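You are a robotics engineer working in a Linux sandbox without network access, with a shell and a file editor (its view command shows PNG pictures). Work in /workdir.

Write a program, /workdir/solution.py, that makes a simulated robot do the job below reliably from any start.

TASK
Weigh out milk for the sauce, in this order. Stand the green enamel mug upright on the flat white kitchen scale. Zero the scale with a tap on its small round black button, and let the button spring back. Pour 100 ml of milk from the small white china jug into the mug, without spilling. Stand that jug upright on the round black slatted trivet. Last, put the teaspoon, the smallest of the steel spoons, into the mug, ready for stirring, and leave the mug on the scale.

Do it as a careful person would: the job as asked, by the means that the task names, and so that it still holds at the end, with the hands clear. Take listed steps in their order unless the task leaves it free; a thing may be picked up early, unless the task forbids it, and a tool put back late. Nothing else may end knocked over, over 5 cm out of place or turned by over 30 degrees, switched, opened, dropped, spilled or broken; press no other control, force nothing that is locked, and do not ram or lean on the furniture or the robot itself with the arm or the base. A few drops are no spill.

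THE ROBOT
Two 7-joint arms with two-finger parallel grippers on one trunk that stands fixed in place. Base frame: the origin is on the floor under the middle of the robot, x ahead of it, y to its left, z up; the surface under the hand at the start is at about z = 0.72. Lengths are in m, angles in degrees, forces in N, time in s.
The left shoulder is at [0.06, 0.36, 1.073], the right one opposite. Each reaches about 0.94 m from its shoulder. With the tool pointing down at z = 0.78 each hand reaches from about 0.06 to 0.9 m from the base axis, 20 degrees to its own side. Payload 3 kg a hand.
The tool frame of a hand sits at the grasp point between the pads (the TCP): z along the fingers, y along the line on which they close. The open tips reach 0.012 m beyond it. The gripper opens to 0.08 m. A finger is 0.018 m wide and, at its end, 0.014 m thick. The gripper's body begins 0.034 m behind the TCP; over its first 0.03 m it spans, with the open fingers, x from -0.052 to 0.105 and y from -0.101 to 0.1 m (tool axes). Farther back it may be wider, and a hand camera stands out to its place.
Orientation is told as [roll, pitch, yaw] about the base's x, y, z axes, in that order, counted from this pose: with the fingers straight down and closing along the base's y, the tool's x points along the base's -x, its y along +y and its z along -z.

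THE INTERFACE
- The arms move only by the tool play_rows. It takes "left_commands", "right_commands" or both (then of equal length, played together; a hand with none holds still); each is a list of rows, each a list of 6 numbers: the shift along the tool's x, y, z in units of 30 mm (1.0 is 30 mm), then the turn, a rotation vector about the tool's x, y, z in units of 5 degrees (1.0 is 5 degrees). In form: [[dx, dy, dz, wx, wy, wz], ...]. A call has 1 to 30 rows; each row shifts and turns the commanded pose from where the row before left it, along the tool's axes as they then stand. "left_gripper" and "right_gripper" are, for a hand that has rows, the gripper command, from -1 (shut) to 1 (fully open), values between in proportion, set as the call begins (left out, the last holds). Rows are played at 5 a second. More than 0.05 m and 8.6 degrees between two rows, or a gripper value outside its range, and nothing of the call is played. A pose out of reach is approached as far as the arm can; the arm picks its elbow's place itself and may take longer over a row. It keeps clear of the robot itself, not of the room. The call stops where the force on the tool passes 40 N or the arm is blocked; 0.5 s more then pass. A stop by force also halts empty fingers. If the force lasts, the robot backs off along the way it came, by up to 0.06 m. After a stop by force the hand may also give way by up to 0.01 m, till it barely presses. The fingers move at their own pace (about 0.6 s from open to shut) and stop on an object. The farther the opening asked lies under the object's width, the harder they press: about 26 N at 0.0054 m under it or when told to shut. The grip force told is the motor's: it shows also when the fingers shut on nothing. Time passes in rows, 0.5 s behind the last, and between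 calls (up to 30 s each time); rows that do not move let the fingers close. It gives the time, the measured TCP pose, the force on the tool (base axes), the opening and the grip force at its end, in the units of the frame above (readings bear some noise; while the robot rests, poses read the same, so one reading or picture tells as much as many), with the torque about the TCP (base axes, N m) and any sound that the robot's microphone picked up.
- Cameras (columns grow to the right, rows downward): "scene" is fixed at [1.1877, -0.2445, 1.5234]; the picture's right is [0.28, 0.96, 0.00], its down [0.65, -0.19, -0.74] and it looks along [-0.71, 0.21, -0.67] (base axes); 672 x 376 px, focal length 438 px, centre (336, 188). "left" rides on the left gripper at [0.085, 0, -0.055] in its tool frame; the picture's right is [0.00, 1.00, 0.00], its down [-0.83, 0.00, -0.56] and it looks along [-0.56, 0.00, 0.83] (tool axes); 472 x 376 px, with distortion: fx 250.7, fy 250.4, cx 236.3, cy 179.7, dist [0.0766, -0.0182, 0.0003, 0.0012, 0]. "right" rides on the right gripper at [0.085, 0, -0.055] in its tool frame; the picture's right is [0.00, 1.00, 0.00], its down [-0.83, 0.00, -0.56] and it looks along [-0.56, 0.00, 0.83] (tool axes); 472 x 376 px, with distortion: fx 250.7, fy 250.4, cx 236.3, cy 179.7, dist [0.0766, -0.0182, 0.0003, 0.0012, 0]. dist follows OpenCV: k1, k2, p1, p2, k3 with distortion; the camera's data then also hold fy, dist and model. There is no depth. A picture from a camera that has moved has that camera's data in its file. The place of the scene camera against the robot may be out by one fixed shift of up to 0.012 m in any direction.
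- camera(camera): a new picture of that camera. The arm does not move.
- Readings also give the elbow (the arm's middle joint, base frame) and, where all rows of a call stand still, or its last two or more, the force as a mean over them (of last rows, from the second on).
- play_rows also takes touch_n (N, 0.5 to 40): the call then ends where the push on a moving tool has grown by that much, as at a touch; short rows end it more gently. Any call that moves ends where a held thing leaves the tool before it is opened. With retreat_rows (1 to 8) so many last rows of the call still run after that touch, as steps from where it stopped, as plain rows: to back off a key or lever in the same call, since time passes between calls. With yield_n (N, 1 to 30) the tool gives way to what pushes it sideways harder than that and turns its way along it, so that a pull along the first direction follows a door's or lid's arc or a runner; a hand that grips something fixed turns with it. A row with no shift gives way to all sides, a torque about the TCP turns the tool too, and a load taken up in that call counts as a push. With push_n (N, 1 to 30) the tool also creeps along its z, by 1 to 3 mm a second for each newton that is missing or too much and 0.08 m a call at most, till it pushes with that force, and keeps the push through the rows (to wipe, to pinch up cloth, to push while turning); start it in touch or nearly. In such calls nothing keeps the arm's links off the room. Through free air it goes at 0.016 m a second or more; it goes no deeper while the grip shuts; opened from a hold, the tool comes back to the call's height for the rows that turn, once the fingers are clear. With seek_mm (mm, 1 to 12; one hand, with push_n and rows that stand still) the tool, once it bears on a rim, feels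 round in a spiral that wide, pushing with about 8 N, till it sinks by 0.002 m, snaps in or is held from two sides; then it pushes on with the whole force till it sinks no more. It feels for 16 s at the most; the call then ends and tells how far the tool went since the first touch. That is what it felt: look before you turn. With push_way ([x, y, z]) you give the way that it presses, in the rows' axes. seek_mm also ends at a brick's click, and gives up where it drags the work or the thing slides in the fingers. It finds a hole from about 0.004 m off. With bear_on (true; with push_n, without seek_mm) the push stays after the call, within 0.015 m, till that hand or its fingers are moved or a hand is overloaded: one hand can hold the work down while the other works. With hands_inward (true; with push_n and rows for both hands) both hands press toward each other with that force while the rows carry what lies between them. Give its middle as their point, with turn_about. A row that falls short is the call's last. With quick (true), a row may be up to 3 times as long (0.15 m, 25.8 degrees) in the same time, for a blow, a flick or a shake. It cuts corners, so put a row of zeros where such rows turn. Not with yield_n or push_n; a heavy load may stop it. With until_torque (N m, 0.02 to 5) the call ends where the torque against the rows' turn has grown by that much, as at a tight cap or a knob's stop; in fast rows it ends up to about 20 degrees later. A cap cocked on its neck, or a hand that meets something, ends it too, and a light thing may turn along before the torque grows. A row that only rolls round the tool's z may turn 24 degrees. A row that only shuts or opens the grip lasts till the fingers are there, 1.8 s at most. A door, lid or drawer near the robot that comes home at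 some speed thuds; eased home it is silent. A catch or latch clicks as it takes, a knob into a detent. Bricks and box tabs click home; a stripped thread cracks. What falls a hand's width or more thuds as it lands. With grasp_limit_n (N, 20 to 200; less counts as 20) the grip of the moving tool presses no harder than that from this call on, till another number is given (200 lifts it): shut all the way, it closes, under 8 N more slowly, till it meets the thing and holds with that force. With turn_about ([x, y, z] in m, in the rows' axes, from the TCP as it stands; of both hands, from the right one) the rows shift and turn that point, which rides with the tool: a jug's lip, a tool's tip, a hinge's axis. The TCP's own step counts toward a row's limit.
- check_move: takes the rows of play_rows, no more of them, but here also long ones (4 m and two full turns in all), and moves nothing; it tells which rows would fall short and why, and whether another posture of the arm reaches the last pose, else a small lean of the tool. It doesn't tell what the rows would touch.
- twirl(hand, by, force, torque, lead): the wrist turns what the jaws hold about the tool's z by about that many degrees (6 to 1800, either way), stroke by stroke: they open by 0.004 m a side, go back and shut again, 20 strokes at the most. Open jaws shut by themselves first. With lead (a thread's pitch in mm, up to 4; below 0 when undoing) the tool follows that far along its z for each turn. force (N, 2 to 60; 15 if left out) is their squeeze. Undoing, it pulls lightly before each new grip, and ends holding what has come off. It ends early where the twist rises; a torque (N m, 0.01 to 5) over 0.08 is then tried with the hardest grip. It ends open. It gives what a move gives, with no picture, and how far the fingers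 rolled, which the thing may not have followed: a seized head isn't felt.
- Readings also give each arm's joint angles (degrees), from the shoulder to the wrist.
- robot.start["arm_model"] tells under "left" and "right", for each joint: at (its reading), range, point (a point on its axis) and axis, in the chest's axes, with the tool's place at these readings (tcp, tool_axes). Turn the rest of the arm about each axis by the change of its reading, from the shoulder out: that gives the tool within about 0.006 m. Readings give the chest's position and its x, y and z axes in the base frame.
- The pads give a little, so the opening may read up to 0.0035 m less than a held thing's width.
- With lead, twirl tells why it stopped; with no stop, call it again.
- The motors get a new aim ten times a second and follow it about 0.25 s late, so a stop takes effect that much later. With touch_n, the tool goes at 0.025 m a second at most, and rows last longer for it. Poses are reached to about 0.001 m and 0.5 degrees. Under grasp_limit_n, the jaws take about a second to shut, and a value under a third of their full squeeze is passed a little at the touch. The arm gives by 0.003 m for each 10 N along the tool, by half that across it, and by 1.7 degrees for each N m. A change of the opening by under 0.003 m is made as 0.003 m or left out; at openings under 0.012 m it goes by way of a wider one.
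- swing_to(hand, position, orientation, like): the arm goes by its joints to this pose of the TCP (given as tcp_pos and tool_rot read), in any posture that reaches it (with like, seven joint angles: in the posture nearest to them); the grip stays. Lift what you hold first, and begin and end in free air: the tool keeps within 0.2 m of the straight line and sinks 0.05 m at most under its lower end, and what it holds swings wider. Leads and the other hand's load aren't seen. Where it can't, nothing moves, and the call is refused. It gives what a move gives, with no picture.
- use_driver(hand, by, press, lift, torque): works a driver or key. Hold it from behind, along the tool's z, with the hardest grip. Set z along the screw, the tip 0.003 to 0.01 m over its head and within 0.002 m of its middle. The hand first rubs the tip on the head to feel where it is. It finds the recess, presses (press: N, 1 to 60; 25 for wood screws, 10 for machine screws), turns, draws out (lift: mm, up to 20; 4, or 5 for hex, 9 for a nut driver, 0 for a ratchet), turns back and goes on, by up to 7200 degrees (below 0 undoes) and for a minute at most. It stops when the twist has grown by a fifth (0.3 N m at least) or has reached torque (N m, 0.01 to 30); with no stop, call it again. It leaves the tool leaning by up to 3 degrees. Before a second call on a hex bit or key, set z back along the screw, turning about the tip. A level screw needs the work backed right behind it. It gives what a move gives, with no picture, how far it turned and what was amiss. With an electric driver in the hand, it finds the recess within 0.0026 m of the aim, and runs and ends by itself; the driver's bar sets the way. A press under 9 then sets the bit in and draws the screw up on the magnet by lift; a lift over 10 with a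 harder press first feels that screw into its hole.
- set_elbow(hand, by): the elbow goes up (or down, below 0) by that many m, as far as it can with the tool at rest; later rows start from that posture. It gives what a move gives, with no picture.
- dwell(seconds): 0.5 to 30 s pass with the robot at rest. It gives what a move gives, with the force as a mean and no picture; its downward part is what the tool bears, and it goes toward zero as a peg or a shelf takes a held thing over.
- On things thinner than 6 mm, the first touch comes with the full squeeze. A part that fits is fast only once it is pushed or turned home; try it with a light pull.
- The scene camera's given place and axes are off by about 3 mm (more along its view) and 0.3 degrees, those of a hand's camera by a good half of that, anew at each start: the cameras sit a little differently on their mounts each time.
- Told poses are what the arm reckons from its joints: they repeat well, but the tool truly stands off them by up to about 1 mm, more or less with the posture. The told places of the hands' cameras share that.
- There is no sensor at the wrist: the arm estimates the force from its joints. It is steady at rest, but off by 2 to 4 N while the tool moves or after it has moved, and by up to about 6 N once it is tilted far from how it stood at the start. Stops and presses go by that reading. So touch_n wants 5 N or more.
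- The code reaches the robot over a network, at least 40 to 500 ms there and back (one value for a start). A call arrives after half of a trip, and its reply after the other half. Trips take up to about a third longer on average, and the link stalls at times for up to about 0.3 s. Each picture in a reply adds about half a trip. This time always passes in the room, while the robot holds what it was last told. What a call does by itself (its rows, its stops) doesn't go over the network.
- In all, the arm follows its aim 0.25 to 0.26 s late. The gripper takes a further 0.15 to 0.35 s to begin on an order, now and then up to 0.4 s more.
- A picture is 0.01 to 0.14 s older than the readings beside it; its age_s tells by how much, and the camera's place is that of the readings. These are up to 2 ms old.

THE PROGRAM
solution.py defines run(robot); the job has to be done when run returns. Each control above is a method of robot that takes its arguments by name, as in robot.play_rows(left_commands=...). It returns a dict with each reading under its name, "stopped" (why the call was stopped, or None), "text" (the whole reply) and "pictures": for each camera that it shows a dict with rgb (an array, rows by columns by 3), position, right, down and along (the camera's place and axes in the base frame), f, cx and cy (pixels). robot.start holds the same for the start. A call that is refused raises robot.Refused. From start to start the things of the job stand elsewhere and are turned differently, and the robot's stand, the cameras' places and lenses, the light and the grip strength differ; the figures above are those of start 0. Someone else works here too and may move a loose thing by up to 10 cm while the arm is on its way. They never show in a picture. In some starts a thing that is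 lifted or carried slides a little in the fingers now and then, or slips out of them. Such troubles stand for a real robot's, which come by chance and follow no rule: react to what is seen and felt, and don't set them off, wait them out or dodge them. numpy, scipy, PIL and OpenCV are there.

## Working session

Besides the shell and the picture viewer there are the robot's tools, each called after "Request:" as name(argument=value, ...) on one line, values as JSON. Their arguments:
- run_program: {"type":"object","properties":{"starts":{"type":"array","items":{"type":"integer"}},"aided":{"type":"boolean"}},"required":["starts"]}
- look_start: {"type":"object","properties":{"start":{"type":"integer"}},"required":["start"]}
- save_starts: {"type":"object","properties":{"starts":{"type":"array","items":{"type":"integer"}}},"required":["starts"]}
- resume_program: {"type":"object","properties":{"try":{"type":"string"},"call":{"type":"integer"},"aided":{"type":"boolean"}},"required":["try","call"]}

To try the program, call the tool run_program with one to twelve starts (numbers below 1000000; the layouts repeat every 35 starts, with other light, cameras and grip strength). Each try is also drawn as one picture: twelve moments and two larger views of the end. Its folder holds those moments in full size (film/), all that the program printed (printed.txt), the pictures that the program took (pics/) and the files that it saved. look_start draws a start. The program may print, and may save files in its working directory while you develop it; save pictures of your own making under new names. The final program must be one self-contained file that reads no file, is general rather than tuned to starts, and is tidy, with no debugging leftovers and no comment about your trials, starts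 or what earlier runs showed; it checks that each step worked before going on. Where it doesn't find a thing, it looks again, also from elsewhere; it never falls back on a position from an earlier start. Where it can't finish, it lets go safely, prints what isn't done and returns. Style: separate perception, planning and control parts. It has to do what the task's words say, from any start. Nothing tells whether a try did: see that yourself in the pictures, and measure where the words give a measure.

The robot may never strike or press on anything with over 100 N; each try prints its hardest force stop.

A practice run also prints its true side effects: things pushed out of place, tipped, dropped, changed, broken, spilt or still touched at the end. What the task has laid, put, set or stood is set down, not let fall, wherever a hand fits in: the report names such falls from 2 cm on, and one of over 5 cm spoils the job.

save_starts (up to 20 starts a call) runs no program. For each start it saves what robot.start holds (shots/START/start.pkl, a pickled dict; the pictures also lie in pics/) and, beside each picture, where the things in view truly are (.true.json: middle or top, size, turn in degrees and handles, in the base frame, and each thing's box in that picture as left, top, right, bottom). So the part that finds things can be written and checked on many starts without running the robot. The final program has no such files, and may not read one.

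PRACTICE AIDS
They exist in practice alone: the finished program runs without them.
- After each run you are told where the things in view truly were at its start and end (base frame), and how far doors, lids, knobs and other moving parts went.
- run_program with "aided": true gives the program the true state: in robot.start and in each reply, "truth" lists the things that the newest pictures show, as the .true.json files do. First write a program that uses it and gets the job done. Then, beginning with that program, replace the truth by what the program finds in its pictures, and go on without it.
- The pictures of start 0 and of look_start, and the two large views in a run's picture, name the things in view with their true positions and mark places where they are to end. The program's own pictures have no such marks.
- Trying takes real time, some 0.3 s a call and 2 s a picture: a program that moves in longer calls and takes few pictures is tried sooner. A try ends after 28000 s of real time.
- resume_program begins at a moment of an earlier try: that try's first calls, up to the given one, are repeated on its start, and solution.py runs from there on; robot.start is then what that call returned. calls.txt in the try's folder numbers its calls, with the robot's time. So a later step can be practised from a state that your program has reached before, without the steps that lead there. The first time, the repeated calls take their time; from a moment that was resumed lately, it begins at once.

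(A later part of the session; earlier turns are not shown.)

```bash
cd /workdir && ls -la . src dev runs view | head -150 && cat src/a_head.py
```

```text
.:
total 48
drwxr-xr-x  9 agent agent  4096 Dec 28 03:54 .
drwxr-xr-x 22 root  root   4096 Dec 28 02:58 ..
drwxr-xr-x  2 agent agent  4096 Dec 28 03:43 dev
drwxr-xr-x  2 agent agent  4096 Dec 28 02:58 pics
drwxr-xr-x  6 agent agent  4096 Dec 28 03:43 runs
drwxr-xr-x 42 agent agent  4096 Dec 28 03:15 shots
-rw-r--r--  1 agent agent 10170 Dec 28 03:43 solution.py
drwxr-xr-x  2 agent agent  4096 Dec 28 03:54 src
drwxr-xr-x  3 agent agent  4096 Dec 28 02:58 start0
drwxr-xr-x  2 agent agent  4096 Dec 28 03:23 view

dev:
total 52
drwxr-xr-x 2 agent agent 4096 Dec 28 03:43 .
drwxr-xr-x 9 agent agent 4096 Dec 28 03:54 ..
-rw-r--r-- 1 agent agent 1475 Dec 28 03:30 am.py
-rw-r--r-- 1 agent agent 3402 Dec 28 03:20 base.py
-rw-r--r-- 1 agent agent 2048 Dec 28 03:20 e1.py
-rw-r--r-- 1 agent agent 3700 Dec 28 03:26 e2.py
-rw-r--r-- 1 agent agent 2310 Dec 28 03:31 e3.py
-rw-r--r-- 1 agent agent 1691 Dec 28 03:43 e4.py
-rw-r--r-- 1 agent agent 5077 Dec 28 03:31 kin.py
-rw-r--r-- 1 agent agent 1613 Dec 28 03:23 pk.py
-rw-r--r-- 1 agent agent  872 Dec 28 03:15 sheet.py
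-rw-r--r-- 1 agent agent  662 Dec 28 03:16 tr.py

runs:
total 24
drwxr-xr-x 6 agent agent 4096 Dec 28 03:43 .
drwxr-xr-x 9 agent agent 4096 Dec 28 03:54 ..
drwxr-xr-x 4 agent agent 4096 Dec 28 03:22 003_start0
drwxr-xr-x 4 agent agent 4096 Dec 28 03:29 004_start9
drwxr-xr-x 4 agent agent 4096 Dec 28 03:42 005_start9
drwxr-xr-x 4 agent agent 4096 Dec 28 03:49 006_start13

src:
total 40
drwxr-xr-x 2 agent agent  4096 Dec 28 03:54 .
drwxr-xr-x 9 agent agent  4096 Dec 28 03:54 ..
-rw-r--r-- 1 agent agent  6685 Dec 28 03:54 a_head.py
-rw-r--r-- 1 agent agent 20949 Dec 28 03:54 c_plan.py

view:
total 16892
drwxr-xr-x 2 agent agent    4096 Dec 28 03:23 .
drwxr-xr-x 9 agent agent    4096 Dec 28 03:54 ..
-rw-r--r-- 1 agent agent 1666422 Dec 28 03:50 a.png
-rw-r--r-- 1 agent agent  362387 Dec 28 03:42 b.png
-rw-r--r-- 1 agent agent 3659057 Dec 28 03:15 scenes_0.png
-rw-r--r-- 1 agent agent 3912140 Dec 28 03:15 scenes_18.png
-rw-r--r-- 1 agent agent 3863353 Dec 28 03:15 scenes_27.png
-rw-r--r-- 1 agent agent 3812617 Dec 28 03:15 scenes_9.png
"""Weigh out milk: mug onto the scale, tare, pour 100 ml, jug onto the trivet, teaspoon into the mug.

A pose is [x, y, z, roll, pitch, yaw] in the base frame, in metres and degrees. A thing's frame
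sits in the middle of its foot with z up; x points to the mug's handle, the jug's spout, the
spoon's bowl and away from the scale's display. The hand's frame sits at the TCP with z toward
the wrist and the camera on its -x side.
"""
from collections import namedtuple
from itertools import product

import cv2
import numpy as np
from scipy import ndimage
from scipy.spatial.transform import Rotation

# ======================================================================================
# Dimensions and geometry
# ======================================================================================

SIDES = ("left", "right")
TABLE = 0.72
MILK_GRAMS = 103  # 100 ml at 1.03 g/ml

MUG_WALL, MUG_RIM, MUG_HEIGHT, MUG_FLOOR = 0.040, 0.043, 0.080, 0.003
MUG_HANDLE = [(0.040, 0.066), (0.052, 0.070), (0.064, 0.067), (0.072, 0.057), (0.073, 0.047),
              (0.067, 0.035), (0.054, 0.026), (0.040, 0.023)]
JUG_PROFILE = [(0.028, 0.0), (0.0335, 0.016), (0.0375, 0.035), (0.0355, 0.052), (0.031, 0.070),
               (0.0295, 0.080), (0.030, 0.090), (0.031, 0.100)]
JUG_HANDLE = [(-0.030, 0.083), (-0.044, 0.087), (-0.058, 0.083), (-0.068, 0.074), (-0.071, 0.063),
              (-0.066, 0.048), (-0.053, 0.034), (-0.037, 0.029)]
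JUG_LIP = np.array([0.040, 0.0, 0.100])
# Along the spoon: x, half width, height.
SPOON_PROFILE = np.array([
    (-0.070, 0.0030, 0.001), (-0.066, 0.0045, 0.001), (-0.045, 0.0040, 0.003), (-0.010, 0.0028, 0.009),
    (0.015, 0.0022, 0.013), (0.023, 0.0030, 0.012), (0.028, 0.0085, 0.012), (0.036, 0.0128, 0.012),
    (0.046, 0.0143, 0.012), (0.056, 0.0128, 0.012), (0.064, 0.0090, 0.012), (0.070, 0.0020, 0.012)])
SCALE_HALF, SCALE_CORNER, SCALE_HEIGHT = (0.110, 0.085), 0.018, 0.018
SCALE_PAN = np.array([0.018, 0.0, SCALE_HEIGHT])
SCALE_BUTTON = np.array([-0.086, -0.055, SCALE_HEIGHT + 0.003])
SCALE_DISPLAY = np.array([-0.086, 0.0, SCALE_HEIGHT])
DISPLAY_HALF = (0.012, 0.030)
TRIVET_RADIUS, TRIVET_HEIGHT = 0.090, 0.018

TOOL_AXES = np.diag([-1.0, 1.0, -1.0])  # the robot's tool axes in the hand's frame
CAMERA_PLACE = np.array([-0.085, 0.0, 0.055])
CAMERA_SLANT = 34.2
FINGER_REACH = 0.012
FULL_OPENING = 0.08
UP = np.array([0.0, 0.0, 1.0])


class Unfinished(Exception):
    """A step cannot be completed."""


def make_pose(position, roll=0.0, pitch=0.0, yaw=0.0):
    return np.array([*position, roll, pitch, yaw], float)


def axes(pose):
    """Rotation matrices of one pose or of an array of poses."""
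    angles = np.radians(np.asarray(pose)[..., 3:])
    (cr, cp, cy), (sr, sp, sy) = np.moveaxis(np.cos(angles), -1, 0), np.moveaxis(np.sin(angles), -1, 0)
    cells = [cy * cp, cy * sp * sr - sy * cr, cy * sp * cr + sy * sr,
             sy * cp, sy * sp * sr + cy * cr, sy * sp * cr - cy * sr,
             -sp, cp * sr, cp * cr]
    return np.stack(cells, -1).reshape(angles.shape[:-1] + (3, 3))


def pose_from(position, matrix):
    angles = [np.arctan2(matrix[2, 1], matrix[2, 2]), -np.arcsin(np.clip(matrix[2, 0], -1, 1)),
              np.arctan2(matrix[1, 0], matrix[0, 0])]
    return np.r_[position, np.degrees(angles)]


def to_world(pose, points):
    return np.asarray(points) @ axes(pose).T + pose[:3]


def compose(outer, inner):
    return pose_from(to_world(outer, inner[:3]), axes(outer) @ axes(inner))


def invert(pose):
    back = axes(pose).T
    return pose_from(-back @ pose[:3], back)


def raised(pose, by):
    return pose + [0, 0, by, 0, 0, 0]


def at_height(pose, z):
    return raised(pose, z - pose[2])


def wrap(angle):
    return (angle + 180.0) % 360.0 - 180.0


def heading(angle):
    angle = np.radians(angle)
    return np.stack([np.cos(angle), np.sin(angle), np.zeros_like(angle)], -1)


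def bearing(vector):
    return np.degrees(np.arctan2(vector[1], vector[0]))


def flat_distance(a, b):
    return np.hypot(a[0] - b[0], a[1] - b[1])


def angle_between(a, b):
    """Angle between the orientations of two poses."""
    return np.degrees(np.arccos(np.clip((np.trace(axes(a).T @ axes(b)) - 1) / 2, -1, 1)))


def tilt_of(pose):
    return np.degrees(np.arccos(np.clip(axes(pose)[2, 2], -1, 1)))


def unwrapped(poses):
    """The poses as an array in which each angle follows the one before it the short way."""
    path = np.array(poses, float)
    path[1:, 3:] = path[0, 3:] + np.cumsum(wrap(np.diff(path[:, 3:], axis=0)), axis=0)
    return path


def ring(radius, z, count=36):
    return radius * heading(np.arange(count) * 360.0 / count) + z * UP


def box_points(xs, ys, zs, spacing=0.008):
    """Points that cover the sides and the underside of a box."""
    ticks = [np.linspace(a, b, int(np.ceil(abs(b - a) / spacing)) + 1) for a, b in (xs, ys, zs)]
    points = np.array(list(product(*ticks)))
    return points[np.isin(points[:, 0], xs) | np.isin(points[:, 1], ys) | (points[:, 2] == zs[0])]


def finger_points(opening):
    inner = opening / 2
    one = np.vstack([box_points((-0.009, 0.009), (inner, inner + 0.014), (-FINGER_REACH, 0.012)),
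                     box_points((-0.011, 0.011), (inner + 0.002, inner + 0.026), (0.016, 0.035))])
    return np.vstack([one, one * [1, -1, 1]])


def jug_ring(radius, z, count=36):
    """A level section of the jug's outside, drawn out to the spout near the top."""
    angles = wrap(np.arange(count) * 360.0 / count)
    spout = (JUG_LIP[0] - JUG_PROFILE[-1][0]) * np.clip((z - 0.078) / 0.022, 0, 1)
    return (radius + spout * np.exp(-(np.abs(angles) / 24.0) ** 1.6))[:, None] * heading(angles) + z * UP


def handle_points(curve, half_width):
    return np.array([(x, y, z) for x, z in curve for y in (-half_width, half_width)])


HAND_BODY = np.vstack([box_points((-0.031, 0.031), (-0.103, 0.103), (0.035, 0.105), 0.012),
                       box_points((0.031, 0.052), (-0.021, 0.021), (0.043, 0.081)),
                       box_points((-0.106, -0.068), (-0.016, 0.016), (0.036, 0.082), 0.012),
                       box_points((-0.068, -0.031), (-0.006, 0.006), (0.062, 0.095), 0.012),
                       ring(0.05, 0.14, 12), ring(0.055, 0.2, 12)])
# The solid parts of each thing that is carried, as points in its own frame.
SOLIDS = {
    "mug": np.vstack([ring(MUG_WALL, 0), ring(MUG_RIM, MUG_HEIGHT), handle_points(MUG_HANDLE, 0.008)]),
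    "jug": np.vstack([jug_ring(np.interp(z, *np.array(JUG_PROFILE).T[::-1]), z, 24)
                      for z in np.linspace(0, 0.1, 15)] + [handle_points(JUG_HANDLE, 0.008)]),
    "spoon": np.vstack([SPOON_PROFILE * [1, side, 1] for side in (-1, 1)] + [[0.046, 0, 0]]),
}
```

```bash
cd /workdir && cat src/c_plan.py
```

```text
# ======================================================================================
# Planning
# ======================================================================================

TRAVEL_HEIGHT = 1.0  # free moves of an empty hand begin and end this high
CLUTTER_TOP = TABLE + 0.105  # the arm's links stay above this
# Spheres (x, y, z, radius) that enclose a hand and its wrist.
HAND_SPHERES = np.array(
    [(0, y, z, 0.036) for y in (-0.085, -0.043, 0, 0.043, 0.085) for z in (0.055, 0.092)]
    + [(0.035, 0, 0.062, 0.032), (-0.087, 0, 0.06, 0.028), (-0.05, 0, 0.08, 0.016),
       (0, 0.048, 0.008, 0.024), (0, -0.048, 0.008, 0.024), (0, 0, 0.14, 0.06), (0, 0, 0.215, 0.056)])
LINK_RADII = np.array([0.06, 0.055, 0.055, 0.08, 0.065, 0.065, 0.08, 0.07])
ARM_RADII = np.r_[HAND_SPHERES[:, 3], LINK_RADII]

Option = namedtuple("Option", "cost path choice")  # a path of hand poses and what it stands for
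Plan = namedtuple("Plan", "cost side path joints choice")
Grip = namedtuple("Grip", "cost hand opening")  # the hand's pose in the thing's frame
Goal = namedtuple("Goal", "cost poses choice")  # the thing's poses from its arrival on


class Arm:
    """Kinematics of one arm, for many postures (rows of joint angles in radians) at once."""

    def __init__(self, model, chest, chest_axes):
        self.rest = np.radians(model["at"])
        self.low, self.high = np.radians(model["range"]).T
        self.points = np.array(model["point"]) @ chest_axes + chest
        self.spins = np.array(model["axis"]) @ chest_axes
        self.spins /= np.linalg.norm(self.spins, axis=1, keepdims=True)
        self.tcp = np.array(model["tcp"]) @ chest_axes + chest
        self.hand_axes = (np.array(model["tool_axes"]) @ chest_axes).T @ TOOL_AXES
        self.cross = np.array([np.cross(np.eye(3), spin) for spin in self.spins])
        self.shoulder = self.points[1]
        self.outward = np.sign(self.shoulder[1])

    def frames(self, joints):
        """TCP, hand axes, and each joint's point and axis."""
        turn, shift = np.tile(np.eye(3), (len(joints), 1, 1)), np.zeros((len(joints), 3))
        points, spins = np.empty((2, len(joints), 7, 3))
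        for i, cross in enumerate(self.cross):
            points[:, i], spins[:, i] = turn @ self.points[i] + shift, turn @ self.spins[i]
            angle = (joints[:, i] - self.rest[i])[:, None, None]
            turn = turn @ (np.eye(3) + np.sin(angle) * cross + (1 - np.cos(angle)) * (cross @ cross))
            shift = points[:, i] - turn @ self.points[i]
        return turn @ self.tcp + shift, turn @ self.hand_axes, points, spins

    def solve(self, joints, poses, rounds, damping):
        """Move each posture toward its pose by the least joint motion; also give the error left."""
        target = axes(poses)
        for _ in range(rounds):
            tcp, hand, points, spins = self.frames(joints)
            twist = Rotation.from_matrix(target @ hand.transpose(0, 2, 1)).as_rotvec()
            error = np.hstack([poses[:, :3] - tcp, 0.3 * twist])
            jacobian = np.concatenate([np.cross(spins, tcp[:, None] - points), 0.3 * spins], 2)
            gram = jacobian.transpose(0, 2, 1) @ jacobian + damping ** 2 * np.eye(6)
            step = (jacobian @ np.linalg.solve(gram, error[..., None]))[..., 0]
            step *= 0.4 / np.maximum(np.abs(step).max(1, keepdims=True), 0.4)
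            joints = np.clip(joints + step, self.low, self.high)
        return joints, np.abs(error).max(1)

    def postures(self, poses):
        """Distinct postures that reach the poses, and the index of the pose that each reaches."""
        seeds = np.radians([(-swivel * 0.8, 20, swivel, 110, forearm, 40, wrist) for swivel, forearm, wrist
                            in product((0, -35, 35, -75, 75), (0, -110, 110), (-140, -45, 50))])
        owner = np.repeat(np.arange(len(poses)), len(seeds))
        joints = np.tile(seeds, (len(poses), 1))
        joints[:, 0] += self.spins[0, 2] * np.radians(bearing((poses[owner, :3] - self.shoulder).T))
        joints, error = self.solve(joints, poses[owner], 20, 0.02)
        joints, owner = joints[error < 1e-3], owner[error < 1e-3]
        keep = np.unique(np.c_[owner, np.round(joints[:, ::2] / 0.5)], axis=0, return_index=True)[1]
        return joints[keep], owner[keep]

    def spheres(self, joints):
        """Centres of the spheres that enclose hand and arm, in the order of ARM_RADII."""
        tcp, hand, points, spins = self.frames(joints)
        elbow, wrist, across = points[:, 3], points[:, 4], 0.07 * spins[:, 5]
        links = [wrist, wrist + across, wrist - across]
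        links += [wrist + share * (elbow - wrist) for share in (0.25, 0.5, 0.75, 1)]
        links.append((elbow + self.shoulder) / 2)
        return np.hstack([tcp[:, None] + HAND_SPHERES[:, :3] @ hand.transpose(0, 2, 1), np.stack(links, 1)])

    def stretch(self, poses):
        """Least distance from the shoulder to the wrist with the hand at these poses."""
        up = axes(poses)[..., 2]
        gap = self.shoulder - poses[..., :3] - 0.207 * up
        along = (gap * up).sum(-1)
        return np.hypot(along, np.linalg.norm(gap - along[..., None] * up, axis=-1) - 0.088)

    def strain(self, joints, others):
        """Cost of postures: joint limits, a straight elbow, and nearness to room and other arm."""
        def excess(value, free, span):
            return np.maximum(0, (value - free) / span) ** 2

        centres = self.spheres(joints)
        links, elbow = centres[:, -len(LINK_RADII):], centres[:, -2]
        slack = np.degrees(np.minimum(joints - self.low, self.high - joints).min(1))
        gap = (np.linalg.norm(centres[:, 4::2, None] - others, axis=3)
               - ARM_RADII[4::2, None] - ARM_RADII).min((1, 2))
        side = elbow[:, 1] * self.outward
        return (excess(-slack, -18, 5) + excess(-np.degrees(joints[:, 3]), -55, 8)
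                + excess(-(links[..., 2] - LINK_RADII).min(1), -CLUTTER_TOP - 0.02, 0.007)
                + excess(-gap, -0.04, 0.012) + excess(side, 0.52, 0.035)
                + excess(-side - np.maximum(elbow[:, 0], 0), -0.26, 0.03)
                + 0.3 * excess(np.abs(side - abs(self.shoulder[1])), 0, 0.2)
                + excess(-elbow[:, 2], -self.shoulder[2] - 0.06, 0.04))


def leg_steps(paths, step=0.05, turn=12.0):
    change = np.abs(np.diff(paths, axis=-2))
    steps = np.maximum(np.linalg.norm(change[..., :3], axis=-1) / step, change[..., 3:].max(-1) / turn)
    return np.maximum(1, np.ceil(steps.reshape(-1, steps.shape[-1]).max(0))).astype(int)


class Planner:
    """Chooses grips, paths and postures for the two arms."""

    MAX_STRETCH = 0.7155
    MAX_STRAIN = 9.0

    def __init__(self, start):
        chest, chest_axes = np.array(start["chest position"]), np.array(start["chest axes"])
        self.arms = {side: Arm(start["arm_model"][side], chest, chest_axes) for side in SIDES}
        self.parks = {side: self.rank(side, [Option(0, np.array([self.park_pose(side)] * 2), None)],
                                      np.full((len(ARM_RADII), 3), 9.0))[0] for side in SIDES}

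    def park_pose(self, side):
        outward = self.arms[side].outward
        return make_pose((0.36, 0.47 * outward, 1.13), yaw=10 * outward)

    def parked_other(self, side):
        other = other_side(side)
        return self.arms[other].spheres(self.parks[other].joints[:1])[0]

    def rank(self, side, options, others=None, joints=None, limit=40):
        """The options that the arm can follow, best first, each with its postures on the way.

        With joints the paths go on from that posture; otherwise the first posture is chosen too.
        """
        arm = self.arms[side]
        others = self.parked_other(side) if others is None else others
        if not options:
            return []
        paths = np.array([option.path for option in options])
        stretch = arm.stretch(paths).max(1)
        costs = np.array([option.cost for option in options])
        order = np.argsort(costs + 150 * np.maximum(0, stretch - 0.70))
        order = order[stretch[order] < self.MAX_STRETCH]
        for first in range(0, min(len(order), 4 * limit), limit):
            batch = order[first:first + limit]
            if joints is None:
                start, owner = arm.postures(paths[batch, 0])
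            else:
                start, owner = np.tile(joints, (len(batch), 1)), np.arange(len(batch))
            owner, strain, tracks = self._follow(arm, start, batch[owner], paths, others, joints is None)
            plans = {}
            for i in np.argsort(costs[owner] + strain):
                option = options[owner[i]]
                plans.setdefault(owner[i], Plan(option.cost + strain[i], side, option.path, tracks[i], option.choice))
            if plans:
                return list(plans.values())
        return []

    def _follow(self, arm, joints, owner, paths, others, free_start):
        """Track the paths as the robot does and keep the postures that get through."""
        if not len(owner):
            return owner, np.zeros(0), None
        worst = arm.strain(joints, others)
        allowed = np.full(len(owner), self.MAX_STRAIN) if free_start else np.maximum(self.MAX_STRAIN, worst + 2)
        tracks = joints[:, None]
        for leg, steps in enumerate(leg_steps(paths[np.unique(owner)])):
            for share in np.arange(1, steps + 1) / steps:
                poses = paths[owner, leg] * (1 - share) + paths[owner, leg + 1] * share
                joints, error = arm.solve(joints, poses, 3, 0.005)
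                worst = np.maximum(worst, arm.strain(joints, others))
                keep = (error < 0.002) & (worst < allowed)
                joints, owner, worst, allowed, tracks = (a[keep] for a in (joints, owner, worst, allowed, tracks))
                if not len(owner):
                    return owner, worst, None
            tracks = np.hstack([tracks, joints[:, None]])
        return owner, worst, tracks

    def reaches(self, side, position):
        return self.arms[side].stretch(make_pose(position)) < 0.70

    def haul(self, side, kind, thing, grips, goals, relief):
        """Plans for taking a thing from where it lies to one of the goals."""
        options = []
        for grip in grips:
            grasp = compose(thing, grip.hand)
            approach = [at_height(grasp, TRAVEL_HEIGHT), grasp]
            for goal in goals(grip):
                for cost, path in carry_paths(kind, thing, grip.hand, goal, relief):
                    options.append(Option(grip.cost + cost, unwrapped(approach + path), (grip, goal)))
        return self.rank(side, options)

    def deliver(self, side, kind, hand, hold, joints, goals, relief):
        """Plans for taking a thing that is in the hand to one of the goals."""
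        thing = compose(hand, invert(hold))
        options = [Option(cost, unwrapped([hand] + path), goal)
                   for goal in goals for cost, path in carry_paths(kind, thing, hold, goal, relief)]
        return self.rank(side, options, joints=joints)

    def look(self, side, target, others=None, distance=0.26, turns=(0, -40, 40, -80, 80)):
        """Plans for a view of the target from above."""
        toward = bearing(target - self.arms[side].shoulder)
        options = []
        for turn, slant in product(turns, (10, 22, 34, 46)):
            pose = view_pose(target, toward + turn, slant, distance)
            pose = at_height(pose, max(pose[2], CLUTTER_TOP + 0.06))
            options.append(Option(abs(turn) / 80 + slant / 30, np.array([high_above(pose), pose]), None))
        return self.rank(side, options, others)

    def watch(self, pour, scale, mug):
        """Plans for the other hand to see the display, unhidden, all through a pour."""
        side, pourer = other_side(pour.side), self.arms[pour.side]
        tracks = pourer.spheres(pour.joints[-len(POUR_TILTS) - 1:])
        blockers = np.vstack([tracks.reshape(-1, 3), to_world(mug, [(0, 0, 0.02), (0, 0, 0.06), (0.055, 0, 0.045)])])
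        radii = np.r_[np.tile(ARM_RADII, len(tracks)), 0.047, 0.049, 0.027]
        display = to_world(scale, SCALE_DISPLAY)
        corners = to_world(scale, SCALE_DISPLAY + np.array(list(product((-1, 1), (-1, 1), (0,)))) * [*DISPLAY_HALF, 0])
        options = []
        for around, slant, distance in product(range(0, 360, 15), (20, 30, 40, 50, 58), (0.17, 0.21, 0.25, 0.30)):
            back = heading(around) * np.sin(np.radians(slant)) + UP * np.cos(np.radians(slant))
            rays = (display + distance * back - corners)[:, None]
            offsets = blockers - corners[:, None]
            nearest = np.clip((offsets * rays).sum(2) / (rays ** 2).sum(2), 0, 1)[..., None] * rays
            view_gap = (np.linalg.norm(offsets - nearest, axis=2) - radii).min()
            if view_gap < 0.004:
                continue
            for spin, aside in product(range(0, 360, 45), (0, 20)):
                pose = view_pose(display, around + 180, slant, distance, spin, aside)
                centres = to_world(pose, HAND_SPHERES[:, :3])
                gap = (np.linalg.norm(centres[:, None] - blockers, axis=2) - radii - HAND_SPHERES[:, 3:]).min()
                if gap > 0.03 and (centres[:, 2] - HAND_SPHERES[:, 3]).min() > CLUTTER_TOP and tilt_of(pose) < 72:
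                    away = pose + np.r_[0.07 * heading(bearing(pose[:3] - mug[:3])) + 0.07 * UP, 0, 0, 0]
                    cost = (12 * distance / np.cos(np.radians(slant)) + 40 * max(0, 0.06 - gap)
                            + 60 * max(0, 0.015 - view_gap) + tilt_of(pose) / 60)
                    options.append(Option(cost, np.array([high_above(away), away, pose]), None))
        arm = self.arms[side]
        return [plan for plan in self.rank(side, options, tracks[0])
                if (np.linalg.norm(arm.spheres(plan.joints[-1:])[0][:, None] - blockers, axis=2)
                    - radii - ARM_RADII[:, None]).min() > 0.02]

    def tap(self, side, scale, relief):
        """Plans for pressing the scale's button with the shut fingertips."""
        button = to_world(scale, SCALE_BUTTON)
        toward = bearing(button - self.arms[side].shoulder)
        options = []
        for yaw, pitch, roll in product(range(-180, 180, 10), (-14, 0, 14, 28), (-18, -11, 0, 11, 18)):
            pose = make_pose((0, 0, 0), roll, pitch, yaw)
            tip = np.array([0.006 * np.sign(pitch), -0.008 * np.sign(roll), -FINGER_REACH])
            pose[:3] = button - axes(pose) @ tip
            gap = relief.gap(to_world(raised(pose, -0.003), HAND_BODY))
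            cost = (abs(wrap(yaw - toward)) / 120 + abs(pitch) / 20 + abs(roll) / 20
                    + 150 * max(0, 0.012 - gap) + 400 * max(0, -gap))
            options.append(Option(cost, np.array([high_above(pose), pose]), None))
        return self.rank(side, options)


def other_side(side):
    return SIDES[1 - SIDES.index(side)]


def high_above(pose):
    return at_height(pose, max(pose[2], TRAVEL_HEIGHT))


def view_pose(target, yaw, slant, distance, spin=0, aside=0):
    """Hand pose whose camera sees the target along a line slanted from the vertical toward yaw.

    The camera is spun about that line, and tipped so that the target shows aside of the fingers.
    """
    line = axes(make_pose((0, 0, 0), pitch=-slant, yaw=yaw))
    hand = line @ axes(make_pose((0, 0, 0), pitch=CAMERA_SLANT - aside, yaw=spin))
    return pose_from(target + distance * line[:, 2] - hand @ CAMERA_PLACE, hand)


def carry_paths(kind, thing, hold, goal, relief):
    """Hand paths that lift a thing over what is in the way to a goal, turning it either way round."""
    arrival = goal.poses[0]
    level = make_pose(thing[:3], yaw=thing[5])
    height = relief.highest(thing, arrival, 0.085) + (0.05 if kind == "spoon" else 0.02)
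    over = make_pose((*arrival[:2], max(height, arrival[2])), yaw=arrival[5])
    lifted = at_height(level, max(height, thing[2] + 0.015))
    shortest = wrap(arrival[5] - thing[5])
    ending = [compose(pose, hold) for pose in goal.poses]
    for turn in (shortest, shortest - 360 * np.sign(shortest)):
        if abs(turn) < 335:
            way = [make_pose(lifted[:3] + share * (over[:3] - lifted[:3]), yaw=thing[5] + share * turn)
                   for share in (0, 0.5, 1)]
            yield goal.cost + abs(turn) / 150, [compose(pose, hold) for pose in way] + ending


def crowding(relief, hand, opening, fingers=True):
    """Cost of a hand pose for coming near the things around it."""
    points = np.vstack([HAND_BODY, finger_points(opening)]) if fingers else HAND_BODY
    gap = relief.gap(to_world(hand, points))
    return 100 * max(0, 0.008 - gap) + 400 * max(0, -gap)


def mug_grips(mug, relief):
    """Pinches of the mug's wall from above, away from the handle."""
    grips = []
    for around, quarter, pitch in product(range(60, 301, 30), (-90, 90), (0, -20, 20)):
        hand = make_pose((MUG_WALL - 0.001) * heading(around) + (MUG_HEIGHT - 0.016) * UP, 0, pitch, around + quarter)
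        cost = abs(pitch) / 15 + (quarter < 0) * 0.01 + crowding(relief, compose(mug, hand), 0.04)
        grips.append(Grip(cost, hand, 0.04))
    return grips


def jug_grips():
    """The neck from above, with the camera over the handle; the jug hangs under this grip."""
    return [Grip(0, make_pose((0, 0, 0.0865)), FULL_OPENING)]


def spoon_grips(spoon, relief, places, skews=(0,)):
    """Pinches of the spoon's handle at the given places, with the fingertips just off the table."""
    grips = []
    for x, lean, facing, roll, skew in product(places, (10, 20, 0), (0, 180), (0, -8, 8), skews):
        hand = make_pose((x, 0, 0), roll, -lean * np.cos(np.radians(facing)), facing + skew)
        tips = to_world(hand, finger_points(0.008))
        hand[0] -= FINGER_REACH * np.sin(np.radians(lean))
        hand[2] = 0.0008 - tips[:, 2].min()
        cost = abs(lean - 10) / 25 + abs(roll) / 5 + abs(skew) / 15 + 40 * abs(x - places[0])
        grips.append(Grip(cost + crowding(relief, compose(spoon, hand), 0.03, False), hand, 0.03))
    return sorted(grips, key=lambda grip: grip.cost)


def standing_goals(position, yaws, cost=lambda yaw: 0):
    return [Goal(cost(yaw), [make_pose(position + 0.02 * UP, yaw=yaw), make_pose(position, yaw=yaw)], None)
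            for yaw in yaws]


def mug_goals(scale):
    """On the pan, with the handle away from the button and from the side where the jug will be."""
    return standing_goals(to_world(scale, SCALE_PAN - [0.008, 0, 0]), scale[5] + np.array([105, 120, 135]),
                          lambda yaw: abs(yaw - scale[5] - 120) / 60)


POUR_TILTS = (22, 30, 38, 46, 56, 66, 76)


def pour_pose(mug, yaw, tilt, hold):
    """The jug's pose with its lip over the mug, as low as jug and hand can go without touching."""
    pose = make_pose((0, 0, 0), pitch=tilt, yaw=yaw)
    lip = mug[:3] - np.interp(tilt, (22, 40), (0.002, 0.017)) * heading(yaw)
    pose[:3] = lip - axes(pose) @ JUG_LIP
    points = to_world(pose, np.vstack([SOLIDS["jug"], to_world(hold, np.vstack([HAND_BODY, finger_points(0.06)]))]))
    outside = np.maximum(0, flat_distance(points.T, mug) - MUG_RIM - 0.005)
    return raised(pose, (mug[2] + MUG_HEIGHT + 0.011 - 2 * outside - points[:, 2]).max())


def pour_goals(mug, hold, shoulder):
    """Pours in the direction of the shoulder, which keeps the wrist within reach."""
    home = bearing(shoulder - mug[:3])
    goals = []
    for aside in range(-60, 61, 12):
        yaw = home + aside
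        if abs(wrap(yaw + 180 - mug[5])) > 45:
            inward = np.clip(flat_distance(mug, shoulder) - 0.77, 0, 0.1) * heading(home)
            ready = make_pose(mug[:3] + inward + (MUG_HEIGHT + 0.022) * UP, yaw=yaw)
            goals.append(Goal((aside / 40) ** 2, [ready] + [pour_pose(mug, yaw, t, hold) for t in POUR_TILTS], yaw))
    return goals


def spoon_goals(mug, hold):
    """Bowl down at the mug's bottom, handle slanting up over the opposite side of the rim."""
    goals = []
    hand = to_world(hold, np.vstack([HAND_BODY, finger_points(0.024)]))
    for slope in (56, 62, 68, 74):
        pose = make_pose((0, 0, 0), pitch=slope)
        points = to_world(pose, SOLIDS["spoon"])
        sunk = points[points[:, 2] < points[:, 2].min() + MUG_HEIGHT]
        room = np.sqrt((MUG_WALL - 0.007) ** 2 - sunk[:, 1] ** 2)
        pose[:3] = (room - sunk[:, 0]).min(), 0, MUG_FLOOR + 0.002 - points[:, 2].min()
        around = to_world(pose, hand)
        gap = np.hypot(np.hypot(around[:, 0], around[:, 1]) - MUG_WALL, np.maximum(0, around[:, 2] - MUG_HEIGHT)).min()
        if gap > 0.009:
            inside = (slope - 56) / 12 + 100 * max(0, 0.015 - gap)
            for yaw in range(0, 360, 20):
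                rest = compose(make_pose(mug[:3], yaw=yaw), pose)
                above = rest + np.r_[-0.022 * heading(yaw) + (MUG_HEIGHT + 0.012) * UP, 0, 0, 0]
                goals.append(Goal(inside, [above, rest], None))
    return goals
```

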